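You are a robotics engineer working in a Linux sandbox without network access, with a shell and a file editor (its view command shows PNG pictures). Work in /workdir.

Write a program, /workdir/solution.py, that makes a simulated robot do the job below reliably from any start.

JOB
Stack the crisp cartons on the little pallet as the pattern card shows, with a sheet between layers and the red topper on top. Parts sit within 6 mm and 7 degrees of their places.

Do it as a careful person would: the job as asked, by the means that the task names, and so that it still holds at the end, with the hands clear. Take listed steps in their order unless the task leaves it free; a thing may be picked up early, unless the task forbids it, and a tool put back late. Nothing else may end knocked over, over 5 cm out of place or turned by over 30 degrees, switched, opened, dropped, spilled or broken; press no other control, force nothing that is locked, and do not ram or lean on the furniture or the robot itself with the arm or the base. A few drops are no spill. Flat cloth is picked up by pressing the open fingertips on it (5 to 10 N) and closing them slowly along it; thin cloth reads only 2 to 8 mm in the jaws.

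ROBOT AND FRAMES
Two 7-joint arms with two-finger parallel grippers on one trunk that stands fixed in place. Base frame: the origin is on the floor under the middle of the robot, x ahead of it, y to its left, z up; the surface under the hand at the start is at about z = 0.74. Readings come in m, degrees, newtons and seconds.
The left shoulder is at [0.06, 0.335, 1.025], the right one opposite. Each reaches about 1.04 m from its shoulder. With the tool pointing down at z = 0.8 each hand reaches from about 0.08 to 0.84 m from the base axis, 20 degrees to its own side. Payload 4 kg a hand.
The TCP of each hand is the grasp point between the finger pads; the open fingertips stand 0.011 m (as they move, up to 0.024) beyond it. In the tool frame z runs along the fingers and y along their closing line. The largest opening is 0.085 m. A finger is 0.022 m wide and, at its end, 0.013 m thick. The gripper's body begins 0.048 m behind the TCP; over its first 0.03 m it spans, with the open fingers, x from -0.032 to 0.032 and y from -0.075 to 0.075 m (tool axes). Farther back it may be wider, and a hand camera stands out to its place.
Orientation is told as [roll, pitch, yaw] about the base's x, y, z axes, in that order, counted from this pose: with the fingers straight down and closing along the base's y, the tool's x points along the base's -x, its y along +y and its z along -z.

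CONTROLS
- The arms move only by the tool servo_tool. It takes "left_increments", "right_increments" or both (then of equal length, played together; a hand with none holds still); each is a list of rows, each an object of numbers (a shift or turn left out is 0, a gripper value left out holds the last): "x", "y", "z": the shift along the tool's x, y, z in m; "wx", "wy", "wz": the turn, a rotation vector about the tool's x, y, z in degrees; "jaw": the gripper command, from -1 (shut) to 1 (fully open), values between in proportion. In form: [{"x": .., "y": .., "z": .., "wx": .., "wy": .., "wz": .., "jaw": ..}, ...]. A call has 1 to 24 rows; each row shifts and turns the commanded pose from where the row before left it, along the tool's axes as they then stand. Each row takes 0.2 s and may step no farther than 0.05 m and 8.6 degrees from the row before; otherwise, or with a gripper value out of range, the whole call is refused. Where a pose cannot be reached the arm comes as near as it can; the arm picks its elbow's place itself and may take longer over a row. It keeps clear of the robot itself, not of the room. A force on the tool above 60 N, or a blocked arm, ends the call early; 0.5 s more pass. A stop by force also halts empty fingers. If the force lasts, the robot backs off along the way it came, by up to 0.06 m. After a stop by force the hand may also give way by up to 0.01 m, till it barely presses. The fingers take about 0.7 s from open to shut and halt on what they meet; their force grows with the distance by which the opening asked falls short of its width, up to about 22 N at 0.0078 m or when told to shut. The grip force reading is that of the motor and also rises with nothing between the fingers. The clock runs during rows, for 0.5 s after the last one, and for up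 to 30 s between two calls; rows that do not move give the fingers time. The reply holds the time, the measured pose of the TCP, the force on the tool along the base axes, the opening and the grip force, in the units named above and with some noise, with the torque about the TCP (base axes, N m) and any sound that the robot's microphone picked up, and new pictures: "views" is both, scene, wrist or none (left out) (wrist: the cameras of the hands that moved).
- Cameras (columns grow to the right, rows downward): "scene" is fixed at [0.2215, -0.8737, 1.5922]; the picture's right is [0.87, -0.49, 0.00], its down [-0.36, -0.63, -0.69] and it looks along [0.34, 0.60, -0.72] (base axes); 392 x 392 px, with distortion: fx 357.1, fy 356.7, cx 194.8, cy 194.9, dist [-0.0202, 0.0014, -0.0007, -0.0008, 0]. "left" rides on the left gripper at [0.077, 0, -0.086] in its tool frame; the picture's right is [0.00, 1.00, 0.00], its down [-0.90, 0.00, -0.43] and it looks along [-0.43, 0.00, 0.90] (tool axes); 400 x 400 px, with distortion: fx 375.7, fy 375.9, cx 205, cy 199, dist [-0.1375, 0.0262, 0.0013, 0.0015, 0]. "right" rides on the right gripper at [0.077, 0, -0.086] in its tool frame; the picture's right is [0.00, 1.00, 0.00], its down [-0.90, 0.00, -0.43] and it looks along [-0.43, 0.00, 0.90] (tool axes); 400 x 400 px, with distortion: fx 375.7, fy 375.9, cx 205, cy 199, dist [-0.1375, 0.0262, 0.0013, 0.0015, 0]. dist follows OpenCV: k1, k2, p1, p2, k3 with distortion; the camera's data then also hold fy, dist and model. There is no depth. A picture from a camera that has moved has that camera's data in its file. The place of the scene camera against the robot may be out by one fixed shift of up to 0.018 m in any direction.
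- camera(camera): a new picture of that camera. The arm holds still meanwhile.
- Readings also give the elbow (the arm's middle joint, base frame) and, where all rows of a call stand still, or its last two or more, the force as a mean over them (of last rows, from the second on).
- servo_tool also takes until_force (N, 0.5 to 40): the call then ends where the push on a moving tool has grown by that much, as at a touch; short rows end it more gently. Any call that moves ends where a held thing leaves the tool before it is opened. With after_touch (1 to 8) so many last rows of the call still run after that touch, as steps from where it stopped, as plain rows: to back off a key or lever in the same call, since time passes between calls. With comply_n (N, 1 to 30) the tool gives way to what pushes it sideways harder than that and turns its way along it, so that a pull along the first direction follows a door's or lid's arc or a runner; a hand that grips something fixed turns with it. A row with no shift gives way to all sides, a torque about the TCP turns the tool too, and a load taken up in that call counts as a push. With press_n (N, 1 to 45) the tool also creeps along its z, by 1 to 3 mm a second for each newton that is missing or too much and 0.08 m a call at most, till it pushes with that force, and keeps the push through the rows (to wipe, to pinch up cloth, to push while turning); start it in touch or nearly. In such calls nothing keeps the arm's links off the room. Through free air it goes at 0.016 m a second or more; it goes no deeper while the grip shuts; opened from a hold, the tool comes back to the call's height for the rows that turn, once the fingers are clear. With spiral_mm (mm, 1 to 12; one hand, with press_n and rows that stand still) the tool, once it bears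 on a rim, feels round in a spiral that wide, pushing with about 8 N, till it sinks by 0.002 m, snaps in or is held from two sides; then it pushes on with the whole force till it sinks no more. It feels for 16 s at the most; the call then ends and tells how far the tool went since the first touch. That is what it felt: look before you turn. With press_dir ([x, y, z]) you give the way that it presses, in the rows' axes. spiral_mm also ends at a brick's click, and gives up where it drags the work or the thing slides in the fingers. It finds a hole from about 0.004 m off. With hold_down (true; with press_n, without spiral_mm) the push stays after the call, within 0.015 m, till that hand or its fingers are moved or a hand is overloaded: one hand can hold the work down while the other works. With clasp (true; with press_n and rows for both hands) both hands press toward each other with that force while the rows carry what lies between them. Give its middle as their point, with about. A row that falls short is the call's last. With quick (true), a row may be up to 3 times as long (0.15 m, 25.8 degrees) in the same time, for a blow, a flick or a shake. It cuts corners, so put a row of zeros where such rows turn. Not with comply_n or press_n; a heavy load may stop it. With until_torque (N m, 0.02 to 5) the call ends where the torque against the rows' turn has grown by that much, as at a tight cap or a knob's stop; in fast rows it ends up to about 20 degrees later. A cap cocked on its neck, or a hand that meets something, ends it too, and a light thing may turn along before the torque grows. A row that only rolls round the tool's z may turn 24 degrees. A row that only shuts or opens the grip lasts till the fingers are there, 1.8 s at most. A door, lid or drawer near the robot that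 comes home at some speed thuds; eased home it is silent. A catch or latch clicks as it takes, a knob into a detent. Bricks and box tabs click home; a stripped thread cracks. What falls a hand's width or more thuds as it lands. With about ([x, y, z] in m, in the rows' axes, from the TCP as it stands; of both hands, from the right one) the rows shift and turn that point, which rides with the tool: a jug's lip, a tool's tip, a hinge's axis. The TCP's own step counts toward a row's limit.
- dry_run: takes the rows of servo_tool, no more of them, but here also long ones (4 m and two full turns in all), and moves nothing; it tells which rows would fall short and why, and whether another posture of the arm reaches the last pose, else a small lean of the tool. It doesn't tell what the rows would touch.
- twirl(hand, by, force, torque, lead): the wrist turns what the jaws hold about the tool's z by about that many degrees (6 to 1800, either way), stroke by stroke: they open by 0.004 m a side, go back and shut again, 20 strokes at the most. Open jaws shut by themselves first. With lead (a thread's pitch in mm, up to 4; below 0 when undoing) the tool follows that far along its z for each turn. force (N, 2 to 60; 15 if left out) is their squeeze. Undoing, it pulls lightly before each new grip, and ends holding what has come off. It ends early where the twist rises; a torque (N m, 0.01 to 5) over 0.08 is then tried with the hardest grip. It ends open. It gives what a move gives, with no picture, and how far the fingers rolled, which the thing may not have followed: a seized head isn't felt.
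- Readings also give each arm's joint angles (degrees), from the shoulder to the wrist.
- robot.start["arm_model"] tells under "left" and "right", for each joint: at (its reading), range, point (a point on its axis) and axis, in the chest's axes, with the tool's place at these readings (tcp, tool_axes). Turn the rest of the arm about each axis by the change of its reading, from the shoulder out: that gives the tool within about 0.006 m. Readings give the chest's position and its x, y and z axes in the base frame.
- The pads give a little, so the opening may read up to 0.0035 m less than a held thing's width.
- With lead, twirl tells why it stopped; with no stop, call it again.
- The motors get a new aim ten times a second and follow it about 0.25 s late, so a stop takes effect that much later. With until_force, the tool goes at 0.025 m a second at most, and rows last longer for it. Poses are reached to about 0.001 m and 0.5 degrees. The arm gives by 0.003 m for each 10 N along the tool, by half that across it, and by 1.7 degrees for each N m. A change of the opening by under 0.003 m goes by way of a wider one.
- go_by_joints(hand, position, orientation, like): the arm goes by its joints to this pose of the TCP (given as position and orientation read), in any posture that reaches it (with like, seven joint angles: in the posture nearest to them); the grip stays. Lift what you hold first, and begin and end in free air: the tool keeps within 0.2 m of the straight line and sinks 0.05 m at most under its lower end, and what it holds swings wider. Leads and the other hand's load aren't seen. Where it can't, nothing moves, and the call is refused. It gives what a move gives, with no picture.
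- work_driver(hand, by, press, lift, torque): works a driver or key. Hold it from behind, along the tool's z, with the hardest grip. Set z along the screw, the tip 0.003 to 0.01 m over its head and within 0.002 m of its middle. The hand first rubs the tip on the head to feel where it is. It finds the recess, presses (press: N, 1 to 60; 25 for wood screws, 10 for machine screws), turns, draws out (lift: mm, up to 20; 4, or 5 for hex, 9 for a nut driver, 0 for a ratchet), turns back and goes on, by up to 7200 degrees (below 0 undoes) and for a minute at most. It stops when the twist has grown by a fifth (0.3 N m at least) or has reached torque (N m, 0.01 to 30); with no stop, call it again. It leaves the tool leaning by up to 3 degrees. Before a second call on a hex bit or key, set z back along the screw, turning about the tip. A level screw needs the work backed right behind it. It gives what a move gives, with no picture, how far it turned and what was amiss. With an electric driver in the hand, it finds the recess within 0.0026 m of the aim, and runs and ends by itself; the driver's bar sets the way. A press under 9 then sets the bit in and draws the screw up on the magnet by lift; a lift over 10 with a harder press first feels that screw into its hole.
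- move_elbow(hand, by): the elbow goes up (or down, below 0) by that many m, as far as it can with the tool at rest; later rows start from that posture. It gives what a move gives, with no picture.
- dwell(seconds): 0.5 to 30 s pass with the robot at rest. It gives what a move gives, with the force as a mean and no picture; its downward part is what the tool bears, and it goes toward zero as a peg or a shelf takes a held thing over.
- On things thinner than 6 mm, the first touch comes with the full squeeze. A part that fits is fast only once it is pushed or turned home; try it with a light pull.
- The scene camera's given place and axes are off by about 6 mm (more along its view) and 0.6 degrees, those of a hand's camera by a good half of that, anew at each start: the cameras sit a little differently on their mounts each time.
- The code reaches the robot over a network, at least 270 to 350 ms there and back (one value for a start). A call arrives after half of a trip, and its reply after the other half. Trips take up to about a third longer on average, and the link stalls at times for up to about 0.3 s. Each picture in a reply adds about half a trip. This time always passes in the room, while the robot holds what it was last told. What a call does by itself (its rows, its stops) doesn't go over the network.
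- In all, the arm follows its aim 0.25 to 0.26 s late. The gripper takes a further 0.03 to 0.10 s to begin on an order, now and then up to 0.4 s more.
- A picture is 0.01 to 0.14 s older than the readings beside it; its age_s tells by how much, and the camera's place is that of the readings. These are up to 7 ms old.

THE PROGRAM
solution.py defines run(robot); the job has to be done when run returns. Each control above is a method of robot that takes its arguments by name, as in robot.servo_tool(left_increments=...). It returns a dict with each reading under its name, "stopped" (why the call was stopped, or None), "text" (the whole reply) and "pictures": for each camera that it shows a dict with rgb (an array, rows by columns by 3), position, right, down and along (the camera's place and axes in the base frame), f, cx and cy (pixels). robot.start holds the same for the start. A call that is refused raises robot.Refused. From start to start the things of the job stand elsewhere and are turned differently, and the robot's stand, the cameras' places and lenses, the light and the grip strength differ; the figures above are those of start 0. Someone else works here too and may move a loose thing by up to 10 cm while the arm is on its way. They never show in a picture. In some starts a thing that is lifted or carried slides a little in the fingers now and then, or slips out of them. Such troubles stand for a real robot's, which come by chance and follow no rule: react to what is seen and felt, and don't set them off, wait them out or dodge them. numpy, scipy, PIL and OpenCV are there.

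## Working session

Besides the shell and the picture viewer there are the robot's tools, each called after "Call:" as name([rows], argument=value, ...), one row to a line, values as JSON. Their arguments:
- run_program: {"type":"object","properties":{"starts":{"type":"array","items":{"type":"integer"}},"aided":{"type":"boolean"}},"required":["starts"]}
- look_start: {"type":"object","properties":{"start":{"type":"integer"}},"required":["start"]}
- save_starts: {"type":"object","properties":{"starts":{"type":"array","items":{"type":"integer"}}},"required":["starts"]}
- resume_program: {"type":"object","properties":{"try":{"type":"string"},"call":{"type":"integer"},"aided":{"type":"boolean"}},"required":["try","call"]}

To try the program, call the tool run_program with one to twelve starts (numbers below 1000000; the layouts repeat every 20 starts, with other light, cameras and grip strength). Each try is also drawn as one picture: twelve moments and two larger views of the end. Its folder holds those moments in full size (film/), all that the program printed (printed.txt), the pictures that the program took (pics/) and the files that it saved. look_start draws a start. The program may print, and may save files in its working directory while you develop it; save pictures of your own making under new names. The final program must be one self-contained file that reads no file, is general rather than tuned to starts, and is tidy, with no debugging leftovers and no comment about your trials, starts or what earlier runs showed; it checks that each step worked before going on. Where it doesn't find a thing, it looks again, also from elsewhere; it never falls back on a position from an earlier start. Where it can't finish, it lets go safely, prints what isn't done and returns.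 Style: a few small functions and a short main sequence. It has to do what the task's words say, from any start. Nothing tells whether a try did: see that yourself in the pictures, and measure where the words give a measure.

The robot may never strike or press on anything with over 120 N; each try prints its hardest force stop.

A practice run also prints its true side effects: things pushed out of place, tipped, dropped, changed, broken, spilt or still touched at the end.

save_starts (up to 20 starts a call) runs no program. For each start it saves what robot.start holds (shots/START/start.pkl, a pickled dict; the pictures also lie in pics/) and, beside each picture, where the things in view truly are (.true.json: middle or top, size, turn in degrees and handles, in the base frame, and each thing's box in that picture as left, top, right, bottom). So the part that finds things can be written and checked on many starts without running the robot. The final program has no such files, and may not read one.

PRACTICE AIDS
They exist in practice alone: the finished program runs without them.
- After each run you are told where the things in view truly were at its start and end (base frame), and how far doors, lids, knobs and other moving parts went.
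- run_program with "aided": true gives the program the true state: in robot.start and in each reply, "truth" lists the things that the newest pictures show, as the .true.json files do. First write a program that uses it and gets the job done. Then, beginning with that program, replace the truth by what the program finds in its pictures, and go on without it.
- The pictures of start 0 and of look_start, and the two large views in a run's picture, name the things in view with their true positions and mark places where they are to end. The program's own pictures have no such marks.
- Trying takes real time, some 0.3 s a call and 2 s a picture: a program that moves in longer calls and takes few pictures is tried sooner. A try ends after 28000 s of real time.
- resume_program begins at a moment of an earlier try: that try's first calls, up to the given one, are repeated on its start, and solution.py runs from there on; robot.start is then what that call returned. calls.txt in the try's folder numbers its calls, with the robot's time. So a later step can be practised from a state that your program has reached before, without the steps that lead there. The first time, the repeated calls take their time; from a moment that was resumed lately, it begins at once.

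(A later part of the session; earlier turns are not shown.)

```bash
cd /workdir && cat src/a_geom.py src/b_vision.py
```

```text
"""Stack the crisp cartons on the pallet as the pattern card shows.

Everything is found with the hand cameras: colours give rough places, and a fit of each thing's
edges gives exact ones (and the error of the cameras' mounts). Lengths are in m, angles in degrees.
"""
import itertools
from collections import namedtuple
from contextlib import suppress
from functools import lru_cache

import cv2
import numpy as np
from scipy import ndimage
from scipy.optimize import differential_evolution, linear_sum_assignment
from scipy.spatial.transform import Rotation

TABLE = 0.74
CARTON = np.array([0.1036, 0.0494, 0.066])
SHEET = np.array([0.158, 0.158, 0.003])
PALLET_HEIGHT = 0.032
RACK_TOP = TABLE + 0.04
TOPPER_PLATE = 0.0203
TOPPER_HEIGHT = 0.071
SKIRT = 0.0185    # how far the topper slips down over the top layer

# The pattern card: pinwheels of four, bottom to top; the middle one is mirrored.
LAYERS = (("orange", 1), ("green", -1), ("blue", 1))
COLOURS = tuple(colour for colour, _ in LAYERS)
PINWHEEL = (0.0275, 0.0548)

# Boxes (middle, size) in each thing's own frame.
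SHAPES = {colour: [((0, 0, 0), CARTON)] for colour in COLOURS}
SHAPES["sheet"] = [((0, 0, 0), SHEET)]
SHAPES["pallet"] = [((0, 0.0355 * i, 0), (0.170, 0.028, 0)) for i in range(-2, 3)]
SHAPES["topper"] = [((0, 0, TOPPER_PLATE / 2), (0.172, 0.172, TOPPER_PLATE)),
                    ((0, 0, (TOPPER_HEIGHT + TOPPER_PLATE) / 2),
                     (0.140, 0.014, TOPPER_HEIGHT - TOPPER_PLATE))]

FINGERS_DOWN = np.diag([-1.0, 1.0, -1.0, 1.0])


# ---------------------------------------------------------------- geometry

def frame(x=0.0, y=0.0, z=0.0, roll=0.0, pitch=0.0, yaw=0.0):
    matrix = np.eye(4)
    matrix[:3, :3] = Rotation.from_euler("xyz", [roll, pitch, yaw], degrees=True).as_matrix()
    matrix[:3, 3] = x, y, z
    return matrix


def angles(matrix):
    return Rotation.from_matrix(matrix[:3, :3]).as_euler("xyz", degrees=True)


def inv(matrix):
    return np.linalg.inv(matrix)


def apply(matrix, points):
    return np.asarray(points) @ matrix[:3, :3].T + matrix[:3, 3]


def nudged(matrix, twist):
    """The frame after a shift and a turn (radians) along its own axes."""
    step = frame(*twist[:3])
    step[:3, :3] = Rotation.from_rotvec(twist[3:]).as_matrix()
    return matrix @ step


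def shifted(matrix, x=0.0, y=0.0, z=0.0):
    return frame(x, y, z) @ matrix


def boxes_at(pose, shape):
    """Boxes as (frame, half size)."""
    boxes = []
    for middle, size in shape:
        at = pose.copy()
        at[:3, 3] = apply(pose, middle)
        boxes.append((at, np.array(size) / 2))
    return boxes


def box_edges(shape, spacing):
    """Short pieces of all edges of these boxes: middles, spans and the ways their faces look."""
    middles, spans, faces = [], [], []
    for middle, size in shape:
        for axis in np.flatnonzero(size):
            count = int(np.ceil(size[axis] / spacing))
            steps = [np.unique([-side / 2, side / 2]) for side in size]
            steps[axis] = ((np.arange(count) + 0.5) / count - 0.5) * size[axis]
            for point in itertools.product(*steps):
                middles.append(np.add(middle, point))
                spans.append(np.eye(3)[axis] * size[axis] / count)
                faces.append(np.where(np.less(point, 0), -1, 1) * (np.arange(3) != axis))
    return np.array(middles), np.array(spans), np.array(faces)


def box_faces(size, spacing):
    """Patches of a box's faces: their middles, and their outward normals times their areas."""
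    middles, areas = [], []
    for axis, side in itertools.product(range(3), (-1, 1)):
        counts = np.where(np.arange(3) == axis, 1, np.ceil(np.divide(size, spacing)))
        steps = [((np.arange(count) + 0.5) / count - 0.5) * length for count, length in zip(counts, size)]
        steps[axis] = [side * size[axis] / 2]
        middles += itertools.product(*steps)
        areas += [side * np.eye(3)[axis] * np.prod(size / counts) / size[axis]] * int(counts.prod())
    return np.array(middles), np.array(areas)


def distance(points, boxes):
    """Distance of each point from the nearest box, below zero inside."""
    nearest = np.full(np.shape(points)[:-1], 1.0)
    for at, half in boxes:
        out = np.abs((points - at[:3, 3]) @ at[:3, :3]) - half
        gap = np.linalg.norm(np.maximum(out, 0), axis=-1) + np.minimum(out.max(-1), 0)
        nearest = np.minimum(nearest, gap)
    return nearest


def hidden(eye, points, boxes, grow):
    """Which points lie behind one of the boxes, seen from the eye."""
    result = np.zeros(len(points), bool)
    rays = points - eye
    end = 1 - 4 * max(grow, 0) / np.linalg.norm(rays, axis=1)
    for at, half in boxes:
        start = ((eye - at[:3, 3]) @ at[:3, :3])[:, None]
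        rate = at[:3, :3].T @ rays.T + 1e-12
        reach = np.maximum(half + grow, 0)[:, None]
        one, other = (-reach - start) / rate, (reach - start) / rate
        enter, leave = np.minimum(one, other).max(0), np.maximum(one, other).min(0)
        result |= (enter < leave) & (enter < end) & (leave > 0)
    return result


def fingertip(opening):
    """How far the fingertips stand beyond the TCP."""
    return np.sqrt(0.0575 ** 2 - (opening / 2 - 0.0055) ** 2) - 0.033


def finger_shape(opening):
    tip, shape = fingertip(opening), []
    for side in (-1, 1):
        shape += [((0, side * (opening / 2 + 0.0065), tip - 0.019), (0.022, 0.013, 0.038)),
                  ((0, side * (opening / 2 + 0.018), tip - 0.067), (0.038, 0.032, 0.054))]
    return shape


def hand_shape(opening):
    return finger_shape(opening) + [
        ((0, 0, -0.095), (0.076, 0.130, 0.070)),        # gripper body
        ((0, 0, -0.240), (0.096, 0.096, 0.240)),        # wrist
        ((0.072, 0, -0.096), (0.064, 0.036, 0.048)),    # camera
        ((0.060, 0, -0.152), (0.040, 0.096, 0.036)),    # housing above the camera
        ((-0.048, 0, -0.100), (0.024, 0.030, 0.040))]   # plug


class Thing:
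    def __init__(self, kind, pose):
        self.kind, self.pose = kind, pose
        self.shape = SHAPES[kind]

    @property
    def place(self):
        return self.pose[:3, 3]

    def boxes(self):
        return boxes_at(self.pose, self.shape)


def boxes_of(things, but=None):
    return [box for thing in things if thing is not but for box in thing.boxes()]


# ---------------------------------------------------------------- seeing

# Hue, saturation and brightness (against the table's) after white balance.
TINTS = {"orange": ((9, 26), (0.30, 1), (0.2, 9)), "green": ((95, 190), (0.16, 1), (0.15, 9)),
         "blue": ((200, 235), (0.25, 1), (0.15, 9)), "band": ((150, 200), (0.16, 1), (0.15, 9)),
         "topper": ((-12, 8), (0.40, 1), (0.2, 9)), "sheet": ((23, 34), (0.34, 0.58), (0.2, 1.15)),
         "pallet": ((27, 50), (0.12, 0.42), (0.85, 9))}
EDGE_PIECE = 0.012
EDGE_CONTRAST = 3.0
SLIDE = (0.025, 0.002, 0.03, 0, 0.5, 0)    # how far a held thing is followed (m and radians)
BENCH = ((0.12, 0.82), (-0.85, 0.55))      # the part of the table that is searched
CELL = 0.003
FINGER_ROW = 300                           # below it, the open fingers take up much of the picture


class Camera:
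    """What is learnt about a hand camera: the error of its mount and its colour of grey."""

    def __init__(self):
        self.mount = np.eye(4)
        self.greys = []

    def learn_grey(self, rgb):
        pixels = rgb[:240:4, ::4].reshape(-1, 3) + 1.0
        top = pixels.max(1)
        grey = pixels[(pixels.min(1) > 0.5 * top) & (top > 110) & (top < 254)]
        if len(self.greys) < 8 and len(grey) > 500:
            self.greys.append(np.median(grey, axis=0))

    @property
    def grey(self):
        return np.median(self.greys, axis=0) if self.greys else np.full(3, 190.0)


class View:
    """One picture of a hand camera."""

    def __init__(self, picture, camera, tool, opening):
        self.camera, self.tool, self.lens = camera, tool, picture
        self.rgb = cv2.GaussianBlur(np.float32(picture["rgb"]), (0, 0), 0.7)
        self.given = frame(*picture["position"])
        self.given[:3, :3] = np.transpose([picture[axis] for axis in ("right", "down", "along")])
        self.fingers = boxes_at(tool, finger_shape(opening))
        self.masks = {}
        camera.learn_grey(self.rgb)

    @property
    def pose(self):
        return self.given @ self.camera.mount

    def project(self, points):
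        local = apply(inv(self.pose), points)
        depth = np.maximum(local[..., 2], 1e-3)
        x, y = np.clip(local[..., 0] / depth, -1.2, 1.2), np.clip(local[..., 1] / depth, -1.2, 1.2)
        k1, k2, p1, p2, k3 = self.lens["dist"]
        r2 = x * x + y * y
        radial = 1 + r2 * (k1 + r2 * (k2 + r2 * k3))
        u = x * radial + 2 * p1 * x * y + p2 * (r2 + 2 * x * x)
        v = y * radial + 2 * p2 * x * y + p1 * (r2 + 2 * y * y)
        return np.stack([self.lens["f"] * u + self.lens["cx"],
                         self.lens["fy"] * v + self.lens["cy"]], -1)

    def shows(self, points, obstacles=()):
        pixels, eye = self.project(points), self.pose[:3, 3]
        seen = ((pixels > 4) & (pixels < np.array(self.rgb.shape[1::-1]) - 5)).all(1)
        low = seen & (pixels[:, 1] > self.lens["cy"])
        seen[low] = ~hidden(eye, 2 * points[low] - eye, self.fingers, 0.001)
        seen[seen] = ~hidden(eye, points[seen], obstacles, 0.0007)
        return seen

    def tinted(self, name):
        hsv = cv2.cvtColor(np.float32(self.rgb / self.camera.grey), cv2.COLOR_RGB2HSV)
        hsv[..., 0] = (hsv[..., 0] + 30) % 360 - 30
        low, high = np.transpose(TINTS[name])
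        return ((hsv >= low) & (hsv <= high)).all(-1)

    def mask(self, kind):
        """Where the picture has this kind's colour; a carton's print counts as carton."""
        if kind not in self.masks:
            mask = self.tinted(kind)
            if kind in COLOURS:
                mask = ndimage.binary_closing(np.pad(mask | self.tinted("band"), 3, "edge"),
                                              iterations=2)[3:-3, 3:-3]
                mask = ndimage.binary_fill_holes(mask)
            self.masks[kind] = np.float32(mask)
        return self.masks[kind]


def sample(image, pixels):
    flat = np.float32(pixels).reshape(-1, 2)
    padded = np.pad(flat, ((0, 512 - len(flat) % 512), (0, 0))).reshape(-1, 512, 2)
    values = cv2.remap(image, padded, None, cv2.INTER_LINEAR, borderMode=cv2.BORDER_REPLICATE)
    return values.reshape(-1, *image.shape[2:])[:len(flat)].reshape(*pixels.shape[:-1], *image.shape[2:])


EDGES = {kind: box_edges(shape, EDGE_PIECE) for kind, shape in SHAPES.items()}


def visible_edges(thing, view, obstacles):
    middles, spans, faces = EDGES[thing.kind]
    rays = apply(inv(thing.pose), view.pose[:3, 3]) - middles
    middles, spans = apply(thing.pose, middles), spans @ thing.pose[:3, :3].T
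    keep = view.shows(middles) & ((rays * faces).max(1) > 0.07 * np.linalg.norm(rays, axis=1))
    if thing.kind == "sheet":
        keep &= middles[:, 2] > RACK_TOP
    keep[keep] = ~hidden(view.pose[:3, 3], middles[keep], thing.boxes(), -0.0002)
    for end in (-0.35, 0.35):
        keep[keep] = view.shows((middles + end * spans)[keep], obstacles)
    keep &= np.linalg.norm(view.project(middles + spans) - view.project(middles), axis=1) > 3
    return middles[keep], spans[keep]


def edge_offsets(view, middles, spans, reach):
    """Normals of the edge pieces in the picture, and how far along them a real edge lies."""
    along = view.project(middles[:, None] + np.linspace(-0.35, 0.35, 5)[:, None] * spans[:, None])
    normals = (along[:, -1] - along[:, 0]) @ [[0, 1], [-1, 0]]
    normals /= np.linalg.norm(normals, axis=1, keepdims=True)
    steps = np.arange(-reach - 1, reach + 1.1, 0.5)
    profile = sample(view.rgb, along[:, :, None] + steps[:, None] * normals[:, None, None]).mean(1)
    slope = np.linalg.norm(profile[:, 2:] - profile[:, :-2], axis=-1)
    before, here, after, steps = slope[:, :-2], slope[:, 1:-1], slope[:, 2:], steps[2:-2]
    peaks = (here >= before) & (here > after) & (here > EDGE_CONTRAST)
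    best = (np.arange(len(here)), (peaks * np.sqrt(here) * np.exp(-(steps / reach) ** 2)).argmax(1))
    fine = (after - before)[best] / np.maximum((2 * here - before - after)[best], 1e-6)
    return normals, np.where(peaks[best], steps[best[1]] + 0.25 * fine, np.nan)


def edge_equations(thing, view, obstacles, reach):
    """Offsets of the edges, and their change with a nudge of the thing and of the camera."""
    middles, spans = visible_edges(thing, view, obstacles)
    if len(middles) == 0:
        return np.zeros(0), np.zeros((0, 6)), np.zeros((0, 6))
    zoom = max(1, 0.25 / np.linalg.norm(view.pose[:3, 3] - thing.place))
    normals, offsets = edge_offsets(view, middles, spans, round(2 * reach * zoom) / 2)
    normals, offsets = normals / zoom, offsets / zoom
    moved = view.project(middles[:, None] + 1e-5 * np.eye(3)) - view.project(middles)[:, None]
    pull = np.einsum("nij,nj->ni", moved, normals) / 1e-5
    rates = []
    for pose in (thing.pose, view.pose):
        local = pull @ pose[:3, :3]
        rates.append(np.hstack([local, np.cross(apply(inv(pose), middles), local)]))
    return offsets, rates[0], -rates[1]


def resting(thing):
    """The nudges that keep a thing on its support: two shifts and a turn about the vertical."""
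    axes = thing.pose[:3, :3]
    return np.transpose([[*axes[0], 0, 0, 0], [*axes[1], 0, 0, 0], [0, 0, 0, *axes[2]]])


def gripped(thing):
    """The nudges that the fingers leave to a held thing."""
    return np.eye(6)[:, [0, 1, 2, 4]]


def free(thing):
    return np.eye(6)


def sideways(thing):
    """The shift by which the fingers give way."""
    return np.eye(6)[:, [1]]


def fit(things, views, others=(), reaches=(6, 4, 3, 2, 2), freedom=resting, cameras=()):
    """Move the things (and the cameras' mounts) till their edges match the pictures."""
    for reach in reaches:
        ways = [freedom(thing) for thing in things]
        starts = np.cumsum([0] + [way.shape[1] for way in ways] + [6] * len(cameras))
        rows, offsets = [], []
        for i, thing in enumerate(things):
            near = [other for other in [*things, *others]
                    if np.linalg.norm(other.place - thing.place) < 0.3]
            obstacles = boxes_of(near, but=thing)
            for view in views:
                offset, by_thing, by_camera = edge_equations(thing, view, obstacles, reach)
                row = np.zeros((len(offset), starts[-1]))
                row[:, starts[i]:starts[i + 1]] = by_thing @ ways[i]
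                if view.camera in cameras:
                    first = starts[len(things) + cameras.index(view.camera)]
                    row[:, first:first + 6] = by_camera
                rows.append(row[np.isfinite(offset)])
                offsets.append(offset[np.isfinite(offset)])
        step = np.split(robust_solve(np.vstack(rows), np.concatenate(offsets), reach / 4), starts[1:])
        for thing, way, part in zip(things, ways, step):
            thing.pose = nudged(thing.pose, way @ part)
        for camera, part in zip(cameras, step[len(things):]):
            camera.mount = nudged(camera.mount, part)


def silhouette(view, things):
    covered = np.zeros(view.rgb.shape[:2], np.float32)
    for thing in things:
        points = apply(thing.pose, EDGES[thing.kind][0])
        if view.shows(points).any():
            cv2.fillConvexPoly(covered, cv2.convexHull(np.int32(view.project(points) + 0.5)), 1)
    return covered


def aim(camera, cartons, views):
    """Turns the camera's mount till the cartons' outlines fall on their colours."""
    scores, reach = 0, 18
    for view, colour in itertools.product(views, COLOURS):
        if view.camera is camera:
            model = silhouette(view, [thing for thing in cartons if thing.kind == colour])
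            scores += cv2.matchTemplate(view.mask(colour), model[reach:-reach, reach:-reach], cv2.TM_CCORR)
    down, right = np.subtract(np.unravel_index(scores.argmax(), scores.shape), reach) / views[0].lens["f"]
    camera.mount = nudged(camera.mount, (0, 0, 0, down, -right, 0))


def robust_solve(rows, offsets, scale):
    step, damping = np.zeros(rows.shape[1]), 2000 * np.eye(rows.shape[1])
    for width in (4 * scale, 2 * scale, scale, scale):
        weighted = rows.T / (1 + ((offsets - rows @ step) / width) ** 2)
        step = np.linalg.solve(weighted @ rows + damping, weighted @ offsets)
    return step


def support(thing, views, others):
    """The visible edge pieces that the pictures bear out: their lead over the rest, and their share."""
    obstacles = boxes_of(others, but=thing)
    offsets = np.concatenate([edge_equations(thing, view, obstacles, 2.5)[0] for view in views])
    hits = np.sum(np.abs(np.nan_to_num(offsets, nan=9)) < 1.3)
    return 2 * hits - len(offsets), hits / max(len(offsets), 10)


def edge_field(view):
    """How clearly the picture has an edge near each pixel, and which way (as a doubled angle)."""
    dx, dy = (cv2.Sobel(view.rgb, -1, *order) / 8 for order in ((1, 0), (0, 1)))
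    field = np.dstack([(dx * dx - dy * dy).sum(-1), 2 * (dx * dy).sum(-1)])
    return cv2.GaussianBlur(field / ((dx * dx + dy * dy).sum(-1, keepdims=True) + 30), (0, 0), 2.5)


def after_nudges(thing, points, twists):
    """Where these points of the thing would be after each of the nudges."""
    return apply(thing.pose, points @ Rotation.from_rotvec(-twists[:, 3:]).as_matrix() + twists[:, None, :3])


def edge_matches(thing, views, others, twists):
    """How well the thing's edges match the pictures after each of these nudges."""
    scores = np.zeros(len(twists))
    for view in views:
        middles, spans = visible_edges(thing, view, boxes_of(others, but=thing))
        if len(middles):
            ends = [apply(inv(thing.pose), middles + end * spans) for end in (0, 0.1)]
            here, ahead = (view.project(after_nudges(thing, end, twists)) for end in ends)
            across = 2 * np.arctan2(*np.moveaxis(ahead - here, -1, 0))
            field = sample(edge_field(view), here)
            scores += (field[..., 0] * np.cos(across) - field[..., 1] * np.sin(across)).sum(1)
    return scores


def locate(thing, views, others, freedom=resting, spread=(0.02, 0.02, 0.3)):
    """Fits the thing, if need be after a search round its supposed pose.

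    Gives the share of its visible edges that the pictures bear out."""
    others = [other for other in others if other is not thing]

    def trial(pose):
        twin = Thing(thing.kind, pose)
        fit([twin], views, others, (4, 3, 2, 2), freedom)
        return *support(twin, views, others), twin.pose

    trials = [trial(thing.pose)]
    if trials[0][0] < 22 or trials[0][1] < 0.85:
        nudges = np.random.default_rng(0).uniform(-1, 1, (12000 // len(views), len(spread)))
        twists = nudges * spread @ freedom(thing).T
        scores = edge_matches(thing, views, others, twists)
        for _ in range(6 if len(views) < 3 else 2):
            best = scores.argmax()
            trials.append(trial(nudged(thing.pose, twists[best])))
            scores[np.abs(nudges - nudges[best])[:, [0, -2, -1]].max(1) < 0.15] = -np.inf
    _, share, thing.pose = max(trials, key=lambda result: result[0])
    return share


def print_of(view, blur):
    """The picture's print, without slow changes of light and sheen."""
    return cv2.GaussianBlur(view.rgb, (0, 0), blur) - cv2.GaussianBlur(view.rgb, (0, 0), 3 * blur)


def follow_slide(thing, then, pose_then, now):
    """Moves a held thing till its print looks now as it did then. Gives how alike they are."""
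    middle, size = thing.shape[-1]
    grid = np.meshgrid(np.linspace(-0.44, 0.44, 36), np.linspace(-0.37, 0.37, 16), 0.5)
    points = middle + np.stack(grid, -1).reshape(-1, 3) * size
    pixels = then.project(apply(pose_then, points))
    shown = np.maximum(pixels, now.project(apply(thing.pose, points)))[:, 1] < 350
    points, pixels = points[shown], pixels[shown]
    random, centre = np.random.default_rng(0), points.mean(0)
    for scale in 0.6 ** np.arange(8):
        twists = random.uniform(-scale, scale, (5000 if scale == 1 else 500, 6)) * SLIDE
        twists[0] = 0
        twists[:, :3] += centre - Rotation.from_rotvec(twists[:, 3:]).apply(centre)
        known = sample(print_of(then, 2 + 7 * scale), pixels)
        seen = sample(print_of(now, 2 + 7 * scale), now.project(after_nudges(thing, points, twists)))
        known, seen = known - known.mean(0), seen - seen.mean(1, keepdims=True)
        alike = (known * seen).sum((1, 2)) / np.sqrt((known ** 2).sum() * (seen ** 2).sum((1, 2)) + 1)
        thing.pose = nudged(thing.pose, twists[alike.argmax()])
    return alike.max()


def follow_edges(thing, then, pose_then, now):
    """Moves a held thing without print as its edges have moved. Gives how well they fit now."""
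    first = Thing(thing.kind, pose_then)
    locate(first, [then], [], gripped, (0.004, 0.003, 0.004, 0.03))
    bias = inv(pose_then) @ first.pose
    thing.pose = thing.pose @ bias
    fit([thing], [now], [], (8, 5), sideways)
    share = locate(thing, [now], [], gripped, (0.02, 0.001, 0.025, 0.3))
    thing.pose = thing.pose @ inv(bias)
    return share


def bench_grid(height):
    xs, ys = (np.arange(low, high, CELL) for low, high in BENCH)
    return np.stack(np.meshgrid(xs, ys, [height], indexing="ij"), -1)[:, :, 0]


def colour_map(kind, views, height, others):
    """On a level plane over the bench: the share of the views that see this kind's colour."""
    grid = bench_grid(height)
    points = grid.reshape(-1, 3)
    votes, voters = np.zeros(len(points)), np.zeros(len(points))
    tall = [(at, half) for at, half in boxes_of(others)
            if at[2, 3] + np.abs(at[2, :3]) @ half > height + 0.01]
    for view in views:
        seen = view.shows(points, tall)
        votes[seen] += sample(view.mask(kind), view.project(points[seen]))
        voters += seen
    return np.float32((votes / (voters + 0.1)) ** 2).reshape(grid.shape[:2])


def outline_kernel(thing):
    """Positive on the thing's footprint, negative on a rim round it."""
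    span = np.arange(-45, 46) * CELL
    points = np.stack(np.meshgrid(span, span, [0], indexing="ij"), -1)[:, :, 0]
    columns = [(shifted(at, z=-at[2, 3]), half + np.abs(at[2, :3])) for at, half in thing.boxes()]
    gap = distance(points, columns)
    inside, rim = gap < CELL / 2, (gap >= CELL / 2) & (gap < 0.014)
    return np.float32(inside / inside.sum() - rim / rim.sum())


def guesses(kind, lie, height, views, others, count):
    """The likeliest places for a thing that lies like this, by its colour at this height."""
    colours, yaws = colour_map(kind, views, height, others), np.arange(0, 180, 5)
    scores = np.array([cv2.filter2D(colours, -1, outline_kernel(Thing(kind, frame(yaw=yaw) @ lie)),
                                    borderType=cv2.BORDER_CONSTANT) for yaw in yaws])
    best, found = scores.max(0), []
    best[distance(bench_grid(height), boxes_of(others)) < 0.002] = 0
    while len(found) < count and best.max() > 0.15:
        i, j = np.unravel_index(best.argmax(), best.shape)
        at = frame(BENCH[0][0] + i * CELL, BENCH[1][0] + j * CELL, yaw=yaws[scores[:, i, j].argmax()])
        found.append(Thing(kind, at @ lie))
        best[distance(bench_grid(height), found[-1].boxes()) < 0.024] = 0
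    return found



def evidence(kind, view, others):
    """For each pixel: above zero where it has the kind's colour unexplained, below where it can't be."""
    explained = silhouette(view, [other for other in others if other.kind in (kind, "pallet")])
    score = view.mask(kind) * (1 - 0.9 * explained) - (1 - view.mask(kind)) * (1 - silhouette(view, others))
    score[[0, -1]] = score[:, [0, -1]] = score[FINGER_ROW:] = 0
    return cv2.GaussianBlur(score, (0, 0), 1.5, borderType=cv2.BORDER_REPLICATE)


def coverage(thing, scored, obstacles, twists):
    """The sum of the pixels' scores within the thing's outline, after each of these nudges."""
    middle, size = thing.shape[0]
    patches, areas = box_faces(size, max(size) / 5)
    points = after_nudges(thing, patches + middle, twists)
    areas = after_nudges(thing, patches + middle + areas, twists) - points
    total = 10 * np.minimum(np.minimum(points[..., 2] - TABLE, distance(points, obstacles)).min(1), 0)
    for view, score in scored:
        rays = view.pose[:3, 3] - points
        shown = np.maximum((rays * areas).sum(-1), 0) / (rays * rays).sum(-1) ** 1.5
        total += (shown * sample(score, view.project(points))).sum(1)
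    return total


def strays(kind, views, others, count):
    """The likeliest poses for a thing that has fallen and may lie in any way."""
    scored = [(view, evidence(kind, view, others)) for view in views]
    grid = np.stack([bench_grid(height)[::4, ::4] for height in TABLE + np.arange(0.01, 0.26, 0.012)])
    seen = sum(sample(score, view.project(grid)) for view, score in scored)
    likely = ndimage.gaussian_filter(np.maximum(seen, 0) * (distance(grid, boxes_of(others)) > 0), 2)
    for _ in range(count):
        thing = Thing(kind, frame(*grid.reshape(-1, 3)[likely.argmax()]))
        likely[np.linalg.norm(grid - thing.place, axis=-1) < 0.03] = 0
        near = [pair for pair in scored if pair[0].shows(thing.place + 0.05 * (np.eye(3) - 0.4)).any()]
        obstacles = boxes_of(other for other in others if np.linalg.norm(other.place - thing.place) < 0.17)
        best = differential_evolution(lambda twists: -coverage(thing, near, obstacles, twists.T),
                                      [(-0.06, 0.06)] * 3 + [(-1.7, 1.7)] * 3, strategy=STRAT, maxiter=ITER, popsize=POP, tol=0,
                                      polish=False, updating="deferred", vectorized=True, recombination=REC, mutation=MUT)
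        thing.pose = nudged(thing.pose, best.x)
        thing.score = -best.fun
        yield thing
```

```bash
cd /workdir && cat src/c_motion.py src/d_job.py
```

```text
# ---------------------------------------------------------------- moving

WRIST = 0.31              # from the TCP back to the middle of the wrist
REACH = (0.255, 0.730)    # of the wrist from the shoulder
MARGIN = 0.025            # kept round everything on the way
SAG = 0.03                # kept under a load besides
HOVER = 0.06              # over a grip, for a last look
OPEN = 0.085
POSTURE = (-40, 19, -5, 77, 2, 84, 66)    # the joints of a parked arm


class Mishap(Exception):
    """A step didn't work; the job may go on after another look."""


@lru_cache(maxsize=None)
def hand_points(opening):
    return box_edges(hand_shape(opening), 0.008)[0]


def headroom(points, things):
    """How far these points have to rise to pass over the things and over any stray carton."""
    floor = np.full(len(points), TABLE + CARTON[2])
    for at, half in boxes_of(things):
        top = at[2, 3] + np.abs(at[2, :3]) @ half
        if top > floor.min() + 0.002:
            over = distance(points * (1, 1, 0) + (0, 0, at[2, 3]), [(at, half)]) < MARGIN
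            floor[over] = np.maximum(floor[over], top)
    return np.max(floor + MARGIN - points[:, 2])


def rows_through(tools):
    """Rows for servo_tool that lead from the first of these poses straight through the others."""
    rows = []
    for last, tool in zip(tools, tools[1:]):
        step = inv(last) @ tool
        turn = Rotation.from_matrix(step[:3, :3]).as_rotvec(degrees=True)
        count = int(max(np.linalg.norm(step[:3, 3]) / 0.04, np.linalg.norm(turn) / 8.4)) + 1
        for i in range(count):
            shift = Rotation.from_rotvec(-turn * i / count, degrees=True).apply(step[:3, 3])
            rows.append(dict(zip(("x", "y", "z", "wx", "wy", "wz"), (np.r_[shift, turn] / count).tolist())))
    return rows


class Arm:
    def __init__(self, robot, side):
        self.robot, self.side, self.reading = robot, side, robot.start
        self.sign = 1 if side == "left" else -1
        self.shoulder = np.array([0.06, 0.335 * self.sign, 1.025])
        self.home = frame(0.42, 0.60 * self.sign, 1.08, yaw=150 * self.sign) @ FINGERS_DOWN
        self.camera = Camera()
        self.load = None    # the thing in the fingers
        self.grip = None    # the tool's pose in that thing's frame
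        self.taken = None   # the hand's picture of the thing as it was gripped, and its pose then

    @property
    def tool(self):
        position, orientation = (self.reading[f"{self.side}_{name}"] for name in ("position", "orientation"))
        return frame(*position, *orientation) @ FINGERS_DOWN

    @property
    def opening(self):
        return self.reading[f"{self.side}_grip_width"]

    def bearing(self, tool):
        """The wrist's place from the shoulder, and how far the last joint is wound up (0 to 360)."""
        wrist = apply(tool, (0, 0, -WRIST)) - self.shoulder
        heading = np.degrees(np.arctan2(wrist[1], wrist[0]))
        return wrist, (self.sign * (angles(tool @ FINGERS_DOWN)[2] - heading) + 20) % 360 - 20, heading

    def strain(self, tool):
        """0 for a pose that is easy to work at, more near the arm's limits, infinite beyond them."""
        wrist, wind, _ = self.bearing(tool)
        low, high = np.linalg.norm(wrist), np.linalg.norm(wrist + (0, 0, CARTON[2] + MARGIN + SAG))
        if low < REACH[0] or high > REACH[1] or abs(wind - 180) > 145:
            return np.inf
        stretch = max(0, high - 0.67) + max(0, 0.29 - np.hypot(*wrist[:2]))
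        return stretch / 0.04 + max(0, abs(wind - 180) - 110) / 50

    def outline(self, tool):
        """Points on the hand, and on the load as low as it may come by sliding."""
        points = apply(tool, hand_points(round(self.opening, 3)))
        if self.load:
            points = np.vstack([points, apply(shifted(tool @ inv(self.grip), z=-SAG), EDGES[self.load.kind][0])])
        return points

    def route(self, goal, things):
        """Poses that swing round the shoulder to the goal, just high enough to clear everything."""
        ends = []
        for tool in (self.tool, goal):
            x, y, _ = tool[:3, 3] - self.shoulder
            _, wind, heading = self.bearing(tool)
            ends.append(np.r_[np.hypot(x, y), np.arctan2(y, x), tool[2, 3],
                              angles(tool @ FINGERS_DOWN)[:2], heading + self.sign * wind])
        count = int(max(np.linalg.norm((goal - self.tool)[:3, 3]) / 0.028,
                        np.linalg.norm((ends[1] - ends[0])[3:]) / 8)) + 2
        tools = [frame(*self.shoulder[:2] + radius * np.array([np.cos(swing), np.sin(swing)]), *rest)
                 @ FINGERS_DOWN for radius, swing, *rest in np.linspace(*ends, count)]
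        heights = [tool[2, 3] + max(0, headroom(self.outline(tool), things)) for tool in tools]
        apart = np.abs(np.arange(count) - np.arange(count)[:, None])
        for tool, height in zip(tools, (heights - 0.025 * np.maximum(apart - 1, 0)).max(1)):
            tool[2, 3] = height
        return tools

    def play(self, rows, **options):
        """Runs the rows; gives why they were stopped, if they were."""
        for first in range(0, len(rows), 24):
            self.reading = self.robot.servo_tool(**{f"{self.side}_increments": rows[first:first + 24]}, **options)
            if self.load:
                self.load.pose = self.tool @ inv(self.grip)
                if not self.holds(self.load):
                    lost, self.load = self.load, None
                    lost.pose = frame(z=-1)
                    raise Mishap(f"the {lost.kind} part left the fingers")
            if self.reading["stopped"]:
                return self.reading["stopped"]
        return None

    def holds(self, thing):
        least, most = GRIPS[thing.kind].held
        return least < self.opening < most

    def move(self, *tools, **options):
        if self.play(rows_through([self.tool, *tools]), **options):
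            raise Mishap("the hand met something on its way")

    def settle(self, tool):
        for _ in range(4):
            self.move(tool)
            error = inv(tool) @ self.tool
            if np.linalg.norm(error[:3, 3]) < 0.0007 and np.abs(angles(error)).max() < 0.5:
                return
        if np.linalg.norm(error[:3, 3]) > 0.003:
            raise Mishap("the hand doesn't reach its place")

    def feel(self, tool, force):
        """Goes slowly to this pose or to a touch; gives the distance that a touch has left."""
        for legs in range(int(np.linalg.norm((tool - self.tool)[:3, 3]) / 0.04) + 1, 0, -1):
            goal = shifted(tool, *(self.tool - tool)[:3, 3] * (legs - 1) / legs)
            if self.play(rows_through([self.tool, goal]), until_force=force):
                return np.linalg.norm((tool - self.tool)[:3, 3])
        return 0

    def unwind(self):
        """Goes home by the joints, high over the bench, if the arm is in an unusual posture."""
        if np.abs(np.subtract(self.reading[f"{self.side}_joint angles"], POSTURE)).max() > 60:
            self.move(shifted(self.tool, z=max(0, 1.12 - self.tool[2, 3])))
            with suppress(self.robot.Refused):
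                self.reading = self.robot.go_by_joints(
                    hand=self.side, position=(self.home[:3, 3] + (0, 0, 0.04)).tolist(),
                    orientation=angles(self.home @ FINGERS_DOWN).tolist(), like=list(POSTURE))

    def set_fingers(self, opening):
        if abs(opening - self.opening) > 0.001:
            self.play([{"jaw": 2 * opening / OPEN - 1}, {"x": 0}])

    def look(self):
        self.play([{"x": 0}] * 2, views="wrist")
        return View(self.reading["pictures"][self.side], self.camera, self.tool, self.opening)


# ---------------------------------------------------------------- planning

# The TCP's height in the thing's frame, the openings to come with, the opening to ask for,
# the readings that tell of a hold, and the grips along it that may be used.
Grip = namedtuple("Grip", "height openings squeeze held shifts")
GRIPS = {colour: Grip(0.023, (0.074, 0.066, 0.061, 0.057, 0.0545), 0.045, (0.0465, 0.054), (0, -0.014, 0.014))
         for colour in COLOURS}
GRIPS["sheet"] = Grip(0.073, (0.030,), 0, (0.001, 0.007), (0,))
GRIPS["topper"] = Grip(0.062, (0.050,), 0.008, (0.0095, 0.02), (0,))
RELEASE = 0.010    # how much wider than a thing the fingers open to let it go

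Plan = namedtuple("Plan", "cost arm thing grip opening place")


def clearance(points, things):
    low = points[points[:, 2] < points[:, 2].min() + 0.25]
    near = [thing for thing in things if np.linalg.norm((thing.place - low.mean(0))[:2]) < 0.24]
    return distance(low, boxes_of(near)).min()


def tightness(gap):
    return np.inf if gap < 0.0013 else max(0, 0.008 - gap) / 0.003


def place_gap(thing, grip, place, others):
    """The least room round the hand and the thing when it is set down here."""
    width = thing.shape[-1][1][1]
    waist = EDGES[thing.kind][0] * (1, 1, 0.1) + (0, 0, 0.027)
    return min(clearance(apply(place @ grip, hand_points(width + RELEASE)), others),
               clearance(apply(place, waist), others) + 0.002)


def plans(arms, thing, place, things):
    """All ways in which one hand can bring the thing to this place, or to it turned about."""
    others, spec = [other for other in things if other is not thing], GRIPS[thing.kind]
    width = thing.shape[-1][1][1]
    for shift, lean, yaw in itertools.product(spec.shifts, (0, -25, 25), (0, 180)):
        grip = frame(x=shift, z=spec.height, pitch=lean) @ frame(yaw=yaw) @ FINGERS_DOWN
        gap, opening = max((min(clearance(apply(thing.pose @ grip, hand_points(opening)), others),
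                                (opening - width) / 2), opening) for opening in spec.openings)
        for goal in (place, place @ frame(yaw=180)):
            cost = abs(shift) / 0.02 + abs(lean) / 12 + tightness(gap) + tightness(place_gap(thing, grip, goal, others))
            for arm in arms:
                strain = arm.strain(thing.pose @ grip) + arm.strain(goal @ grip)
                yield Plan(cost + strain, arm, thing, grip, opening, goal)


def least_strain(arms, thing, place):
    """A rough cost of bringing the thing to this place, by reach alone."""
    grips = [frame(z=GRIPS[thing.kind].height, yaw=yaw) @ FINGERS_DOWN for yaw in (0, 180)]
    return min(6, *(sum(min(arm.strain(pose @ grip) for grip in grips) for pose in (thing.pose, place))
                    for arm in arms))


def cheapest(options):
    return min((plan for plan in options if plan.cost < np.inf), key=lambda plan: plan.cost, default=None)


# ---------------------------------------------------------------- the bench

STOCK = {"pallet": 1, **dict.fromkeys(COLOURS, 4), "sheet": 2, "topper": 1}
# The share of its edges that the pictures must bear out, for a new find and for a known thing.
FOUND = {"sheet": 0.63, "topper": 0.6, "pallet": 0.7, **dict.fromkeys(COLOURS, 0.7)}
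STILL_THERE = 0.58
# Places of the TCP (x, y, yaw) from which the hands look over the bench.
LOOKOUTS = {"right": ((0.55, -0.15, -90), (0.55, -0.42, -90), (0.48, -0.50, -180),
                      (0.50, -0.20, -180), (0.42, -0.55, -270), (0.58, -0.33, -270)),
            "left": ((0.45, 0.00, 90), (0.58, 0.15, 90), (0.55, 0.26, 180),
                     (0.48, 0.05, 180), (0.41, 0.32, 270), (0.57, 0.15, 270))}


class Unfinished(Exception):
    """The job can't go on."""


class Bench:
    """The two arms and what is known about the things."""

    def __init__(self, robot):
        self.right, self.left = self.arms = Arm(robot, "right"), Arm(robot, "left")
        self.built, self.loose = [], []
        self.level = TABLE

    @property
    def things(self):
        return self.built + self.loose

    def of(self, kind):
        return [thing for thing in self.loose if thing.kind == kind]

    def park(self, arm):
        if np.linalg.norm((arm.tool - arm.home)[:3, 3]) > 0.05:
            arm.move(*arm.route(arm.home, self.things))
            arm.unwind()

    def travel(self, arm, goal):
        """Brings the hand to the goal, or as near over it as is clear."""
        self.park(self.left if arm is self.right else self.right)
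        arm.move(*arm.route(goal, [thing for thing in self.things if thing is not arm.load]))

    def look_from(self, arm, x, y, z, yaw):
        self.travel(arm, frame(x, y, z, yaw=yaw) @ FINGERS_DOWN)
        return arm.look()

    def look_over(self, attempt):
        views = []
        for arm in self.arms:
            arm.set_fingers(OPEN)
            views += [self.look_from(arm, x - 0.015 * attempt, y, 1.10 + 0.02 * attempt, yaw + 15 * attempt * arm.sign)
                      for x, y, yaw in LOOKOUTS[arm.side]]
        return views

    def look_closely(self, arm, x, y, z):
        arm.set_fingers(OPEN)
        return [self.look_from(arm, x, y - 0.04 * side, z + 0.17, 90 * side) for side in (-1, 1)]

    def rough_finds(self, kind, views, count):
        """Guesses at where things of this kind are, on the table or on the stack."""
        if kind == "pallet":
            return guesses(kind, frame(z=TABLE + PALLET_HEIGHT), TABLE + PALLET_HEIGHT, views, [], count)
        if kind == "sheet":
            found = guesses(kind, frame(z=TABLE + 0.085, roll=90), TABLE + 0.125, views, self.things, count + 1)
            return found + guesses(kind, frame(z=self.level + SHEET[2] / 2), self.level + SHEET[2], views, self.things, 1)
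        found = []
        for floor in {TABLE, max(TABLE, self.level - SKIRT * (kind == "topper"))}:
            if kind == "topper":
                plates = guesses(kind, frame(z=floor), floor + TOPPER_PLATE, views, self.things, 1)
                found += [Thing(kind, plate.pose @ frame(yaw=yaw)) for plate in plates for yaw in (0, 90)]
            else:
                found += guesses(kind, frame(z=floor + CARTON[2] / 2), floor + CARTON[2], views, self.things, count)
        return found

    def missing(self):
        return {kind: count - sum(thing.kind == kind for thing in self.things)
                for kind, count in STOCK.items() if sum(thing.kind == kind for thing in self.things) < count}

    def update(self, views):
        """Keeps the loose things that the pictures bear out, and finds the missing ones."""
        things = self.things
        self.loose = [thing for thing in self.loose if locate(thing, views, things) > STILL_THERE]
        for kind, count in self.missing().items():
            finds = self.rough_finds(kind, views, count + 2)
            shares = [locate(find, views, [thing for thing in self.things if not overlap(thing, find)]) for find in finds]
            for i in np.argsort(shares)[::-1]:
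                if (kind in self.missing() and shares[i] > FOUND[kind]
                        and not any(overlap(thing, finds[i]) for thing in self.things)):
                    self.loose.append(finds[i])

    def first_look(self):
        """Finds the things and, with the surest of them, the error of the cameras' mounts."""
        for arm in self.arms:
            arm.unwind()
        views = self.look_over(0)
        cameras = [arm.camera for arm in self.arms]
        for _ in range(3):
            cartons = [find for colour in COLOURS for find in self.rough_finds(colour, views, 4)]
            for camera in cameras:
                aim(camera, cartons, views)
        self.loose = cartons
        fit(cartons, views, reaches=(6, 6, 5, 5, 4, 4, 3, 2, 2), cameras=cameras)
        self.survey(views)
        if not self.of("pallet"):
            raise Unfinished("the pallet wasn't found")
        pallet = self.of("pallet")[0]
        views += self.look_closely(self.left, *pallet.place + (0, 0.25, 0.02))
        views += self.look_closely(self.right, *pallet.place)
        sure = [thing for thing in self.loose if thing.kind in ("pallet", *COLOURS)]
        fit(sure, views, [thing for thing in self.loose if thing not in sure], (4, 3, 2, 2, 2), cameras=cameras)
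        self.update(views)
        self.settle_level([pallet], pallet.place[2])
        return frame(*pallet.place, yaw=angles(pallet.pose)[2] % 180 - 90)

    def survey(self, views=None):
        """Looks over the whole bench, and again from elsewhere while something is missing."""
        views = views or self.look_over(0)
        self.update(views)
        for attempt in (1, 2):
            if self.missing():
                views += self.look_over(attempt)
                self.update(views)

    def settle_level(self, things, top):
        self.built += things
        self.loose = [thing for thing in self.loose if thing not in things]
        self.level = top


def overlap(one, other):
    sunk = distance(apply(other.pose, EDGES[other.kind][0]), one.boxes()) < -0.005
    return np.linalg.norm(one.place - other.place) < 0.045 or sunk.mean() > 0.05


# ---------------------------------------------------------------- handling

SEATED = 0.6    # the misfit up to which a part counts as in its place


def misfit(thing, place):
    """How far the thing is from its place, as a share of what is allowed."""
    error = inv(place) @ thing.pose
    period = 90 if thing.kind == "sheet" else 180
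    turns = (angles(error) + (180, 180, period / 2)) % (360, 360, period) - (180, 180, period / 2)
    return max(np.linalg.norm(error[:3, 3]) / 0.006, np.abs(turns).max() / 7)


def centred(grip, meant):
    """The grip as the fingers make it: they leave only shifts and a turn in their own plane."""
    error = inv(meant) @ grip
    return meant @ frame(x=error[0, 3], z=error[2, 3], pitch=angles(error)[1])


def pick_up(bench, plan):
    arm, thing = plan.arm, plan.thing
    bench.travel(arm, shifted(thing.pose @ plan.grip, z=HOVER))
    arm.set_fingers(OPEN)
    expected = thing.pose
    if locate(thing, [arm.look()], bench.things) < STILL_THERE or misfit(thing, expected) > 1.5:
        raise Mishap(f"the {thing.kind} part isn't where it was")
    arm.set_fingers(plan.opening)
    tool = thing.pose @ plan.grip
    arm.settle(shifted(tool, z=0.038))
    if arm.feel(tool, 4) > 0.005:
        arm.move(shifted(arm.tool, z=HOVER))
        raise Mishap(f"the fingers landed on something at the {thing.kind} part")
    arm.set_fingers(GRIPS[thing.kind].squeeze)
    arm.grip = centred(inv(thing.pose) @ arm.tool, plan.grip)
    arm.taken = arm.look(), arm.tool @ inv(arm.grip)
    if not arm.holds(thing) or not sits_well(thing, *arm.taken, bench.things):
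        let_go(arm, plan.opening)
        raise Mishap(f"the {thing.kind} part wasn't gripped as meant")
    arm.load = thing


def sits_well(thing, view, pose, things):
    """Whether the picture shows the thing in the fingers about where it should be."""
    if thing.kind == "sheet":
        return True
    seen, others = Thing(thing.kind, pose), [other for other in things if other is not thing]
    share = locate(seen, [view], others, gripped, (0.04, 0.002, 0.006, 0.03))
    return share > 0.35 and abs((inv(pose) @ seen.pose)[0, 3]) < 0.007


def check_grip(arm):
    """Sees how the load sits in the fingers now; it may have slid."""
    view, thing = arm.look(), arm.load
    seen = Thing(thing.kind, thing.pose)
    follow, least = (follow_slide, 0.85) if thing.kind in COLOURS else (follow_edges, 0.7)
    if follow(seen, *arm.taken, view) < least:
        raise Mishap(f"the {thing.kind} part has slid far in the fingers")
    arm.grip = centred(inv(seen.pose) @ arm.tool, arm.grip)
    thing.pose = arm.tool @ inv(arm.grip)


def let_go(arm, opening):
    arm.load = None
    arm.set_fingers(opening)
    arm.move(shifted(arm.tool, z=HOVER + 0.01))


def lower(arm, place, rim):
    """Lowers the load till it stands; where it meets a rim, tries a little to each side."""
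    for x, y in ((0, 0), (1, 1), (-1, -1), (1, -1), (-1, 1)):
        goal = shifted(place, 0.002 * x, 0.002 * y)
        check_grip(arm)
        arm.settle(shifted(goal @ arm.grip, z=rim + 0.006))
        if arm.feel(shifted(goal @ arm.grip, z=-0.025), 2.5) < 0.031:
            return
        arm.move(shifted(goal @ arm.grip, z=rim + 0.012))
    raise Mishap(f"the {arm.load.kind} part doesn't go down into its place")


def put_down(bench, arm, place):
    thing, rim = arm.load, SKIRT * (arm.load.kind == "topper")
    others = [other for other in bench.things if other is not thing]
    bench.travel(arm, shifted(place @ arm.grip, z=rim + 0.03))
    check_grip(arm)
    if place_gap(thing, arm.grip, place, others) < 0:
        raise Mishap(f"the {thing.kind} part has slid too far to be set down here")
    arm.settle(shifted(place @ arm.grip, z=thing.place[2] - place[2, 3]))
    if arm.feel(shifted(place @ arm.grip, z=rim + 0.012), 3) > 0.005:
        raise Mishap(f"the {thing.kind} part landed on something")
    lower(arm, place, rim)
    let_go(arm, thing.shape[-1][1][1] + RELEASE)
    thing.pose = place
    arm.set_fingers(OPEN)
    if locate(thing, [arm.look()], others) < STILL_THERE:
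        raise Mishap(f"the {thing.kind} part isn't where it was set down")


def spare_places(bench, thing):
    """Free places on the table beside the pallet, the nearest first."""
    x, y, _ = bench.built[0].place
    others = [other for other in bench.things if other is not thing]
    height = TABLE + (CARTON[2] / 2 if thing.kind in COLOURS else 0)
    places = [frame(x + ahead, y + side * aside, height, yaw=yaw) for aside in np.arange(0.19, 0.42, 0.03)
              for side in (1, -1) for ahead in np.arange(-0.07, 0.19, 0.03) for yaw in (90, 0)]
    return [place for place in places if clearance(apply(place, EDGES[thing.kind][0]), others) > 0.03]


def next_plan(bench, candidates, places):
    """The best way to fill the first of the places that leaves the others easy to reach."""
    costs = np.array([[least_strain(bench.arms, thing, place) for place in places[1:]] for thing in candidates])
    options = []
    for i, thing in enumerate(candidates):
        rest = np.delete(costs, i, axis=0)
        later = rest[linear_sum_assignment(rest)].sum()
        options += [plan._replace(cost=plan.cost + later) for plan in plans(bench.arms, thing, places[0], bench.things)]
    return cheapest(options)


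def making_room(bench, candidates, place):
    """A way to set one carton aside after which the place can be filled."""
    spots = [place[:3, 3]] + [thing.place for thing in candidates]
    for thing in bench.loose:
        if thing.kind in COLOURS and np.linalg.norm(thing.place - spots, axis=1).min() < 0.13:
            for spare in spare_places(bench, thing)[::3][:6]:
                plan = cheapest(plans(bench.arms, thing, spare, bench.things))
                after = [Thing(thing.kind, spare) if other is thing else other for other in bench.things]
                if plan and any(cheapest(plans(bench.arms, moved, place, after))
                                for moved, other in zip(after, bench.things) if other in candidates):
                    return plan
    raise Mishap(f"no way was found to bring a {candidates[0].kind} part")


def bring_part(bench, candidates, places):
    plan = next_plan(bench, candidates, places) or making_room(bench, candidates, places[0])
    origin = plan.thing.pose
    pick_up(bench, plan)
    try:
        put_down(bench, plan.arm, plan.place)
    finally:
        if plan.arm.load:
            put_back(bench, plan.arm, origin)


def find_on_stack(bench, sheet, place):
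    views = bench.look_closely(bench.right, *place[:3, 3])
    if locate(sheet, views, bench.things, spread=(0.04, 0.04, 0.5)) < FOUND["sheet"]:
        raise Mishap("the sheet isn't on the stack")


def lay_sheet(bench, sheet, place):
    """Lays a sheet from the rack on the stack, sticking out on the right, where the finger is."""
    arm, spec = bench.right, GRIPS["sheet"]
    grip = frame(roll=-90) @ frame(z=spec.height, yaw=0 if sheet.pose[1, 0] < 0 else 180) @ FINGERS_DOWN
    pick_up(bench, Plan(0, arm, sheet, grip, spec.openings[0], place))
    x, y, z = place[:3, 3]
    arm.move(shifted(arm.tool, z=0.055), frame(x + 0.13, y - 0.04, 1.09, yaw=-90) @ FINGERS_DOWN)
    far_edge = place @ frame(0, SHEET[1] / 2 - 0.022, 0.006, roll=-65, yaw=180) @ FINGERS_DOWN
    tool = far_edge @ frame(z=-spec.height - SHEET[1] / 2)
    bench.travel(arm, tool)
    arm.settle(shifted(tool, z=0.025))
    arm.feel(tool, 2)
    arm.load = None
    arm.set_fingers(OPEN)
    arm.feel(shifted(arm.tool, z=-0.025), 3)
    arm.move(shifted(arm.tool, y=-0.05), shifted(arm.tool, y=-0.06, z=0.10))
    sheet.pose = shifted(place, y=-0.025)
    find_on_stack(bench, sheet, place)


def square_sheet(bench, sheet, place):
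    """Pushes the edge that sticks out most till it is flush with the cartons."""
    arm = bench.right
    edges = apply(sheet.pose, EDGES["sheet"][0])
    sides = [frame(*place[:3, 3], yaw=angles(place)[2] + yaw) for yaw in (0, 90, 180, 270)]
    out, side = max(((apply(inv(side), edges)[:, 0].max(), side) for side in sides), key=lambda pair: pair[0])
    flush, start = (side @ frame(x=edge + 0.011, z=fingertip(OPEN) - 0.008) for edge in (SHEET[0] / 2 + 0.001, out + 0.008))
    turn = min((frame(yaw=yaw) @ FINGERS_DOWN for yaw in (0, 180)), key=lambda turn: arm.strain(start @ turn) + (turn[0, 0] > 0) * 0.1)
    arm.set_fingers(OPEN)
    bench.travel(arm, shifted(start @ turn, z=0.04))
    arm.settle(shifted(start @ turn, z=0.02))
    if arm.feel(start @ turn, 2) < 0.003:
        arm.feel(flush @ turn, 3)
        arm.move(arm.tool @ inv(turn) @ frame(x=0.008) @ turn)
    arm.move(shifted(arm.tool, z=0.05))
    find_on_stack(bench, sheet, place)


def set_down(arm):
    """Lowers whatever the hand still holds onto what is under it, and lets go."""
    if arm.load:
        arm.feel(shifted(arm.tool, z=TABLE + 0.03 - arm.tool[2, 3]), 3)
        let_go(arm, OPEN)


def recover(bench):
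    for arm in bench.arms:
        set_down(arm)
    bench.survey()


def put_back(bench, arm, origin):
    thing = arm.load
    bench.travel(arm, shifted(origin @ arm.grip, z=0.03))
    arm.feel(shifted(origin @ arm.grip, z=-0.025), 2.5)
    let_go(arm, thing.shape[-1][1][1] + RELEASE)
    thing.pose = origin


# ---------------------------------------------------------------- the job

def pattern(pallet):
    """The levels of the stack from the bottom up: kind, places and the height of the top."""
    base = pallet
    for colour, hand in LAYERS:
        if base is not pallet:
            yield "sheet", [shifted(base, z=SHEET[2] / 2)], base[2, 3] + SHEET[2]
            base = shifted(base, z=SHEET[2])
        yield colour, [base @ frame(yaw=hand * yaw) @ frame(PINWHEEL[1], hand * PINWHEEL[0], CARTON[2] / 2, yaw=90)
                       for yaw in (0, 90, 180, 270)], base[2, 3] + CARTON[2]
        base = shifted(base, z=CARTON[2])
    yield "topper", [base @ frame(z=-SKIRT, yaw=90)], base[2, 3] - SKIRT + TOPPER_HEIGHT


def seated_at(bench, kind, places):
    return [thing for thing in bench.of(kind) if min(misfit(thing, place) for place in places) < SEATED]


def next_step(bench, kind, places, top):
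    """Brings one part of this level. Gives True once a look from above shows all in their places."""
    seated = seated_at(bench, kind, places)
    empty = [place for place in places if all(misfit(thing, place) >= SEATED for thing in seated)]
    candidates = [thing for thing in bench.of(kind) if thing not in seated]
    if not empty:
        views = bench.look_closely(bench.right, *bench.built[0].place[:2], top - 0.02)
        if min(locate(thing, views, bench.things) for thing in seated) < STILL_THERE:
            raise Mishap(f"a {kind} part isn't where it was set down")
        return seated_at(bench, kind, places) == seated
    if not candidates:
        raise Mishap(f"a {kind} part wasn't found")
    if kind == "sheet":
        sheet = min(candidates, key=lambda thing: np.linalg.norm(thing.place - empty[0][:3, 3]))
        (square_sheet if abs(sheet.pose[2, 2]) > 0.9 else lay_sheet)(bench, sheet, empty[0])
    else:
        bring_part(bench, candidates, empty)
    return False


def build_level(bench, kind, places, top):
    mishap = None
    for _ in range(len(places) + 10):
        try:
            if mishap:
                print("Looking again:", mishap)
                recover(bench)
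            mishap = None
            if next_step(bench, kind, places, top):
                return bench.settle_level(seated_at(bench, kind, places), top)
        except Mishap as trouble:
            mishap = trouble
    raise Unfinished(f"the {kind} level and all above it; {mishap or 'it stays out of place'}")


def run(robot):
    bench = Bench(robot)
    try:
        for level in pattern(bench.first_look()):
            build_level(bench, *level)
        print("The stack is complete.")
    except (Unfinished, Mishap, robot.Refused) as reason:
        print("Not done:", reason)
    for arm in bench.arms:
        with suppress(Mishap, robot.Refused):
            set_down(arm)
            bench.park(arm)
```

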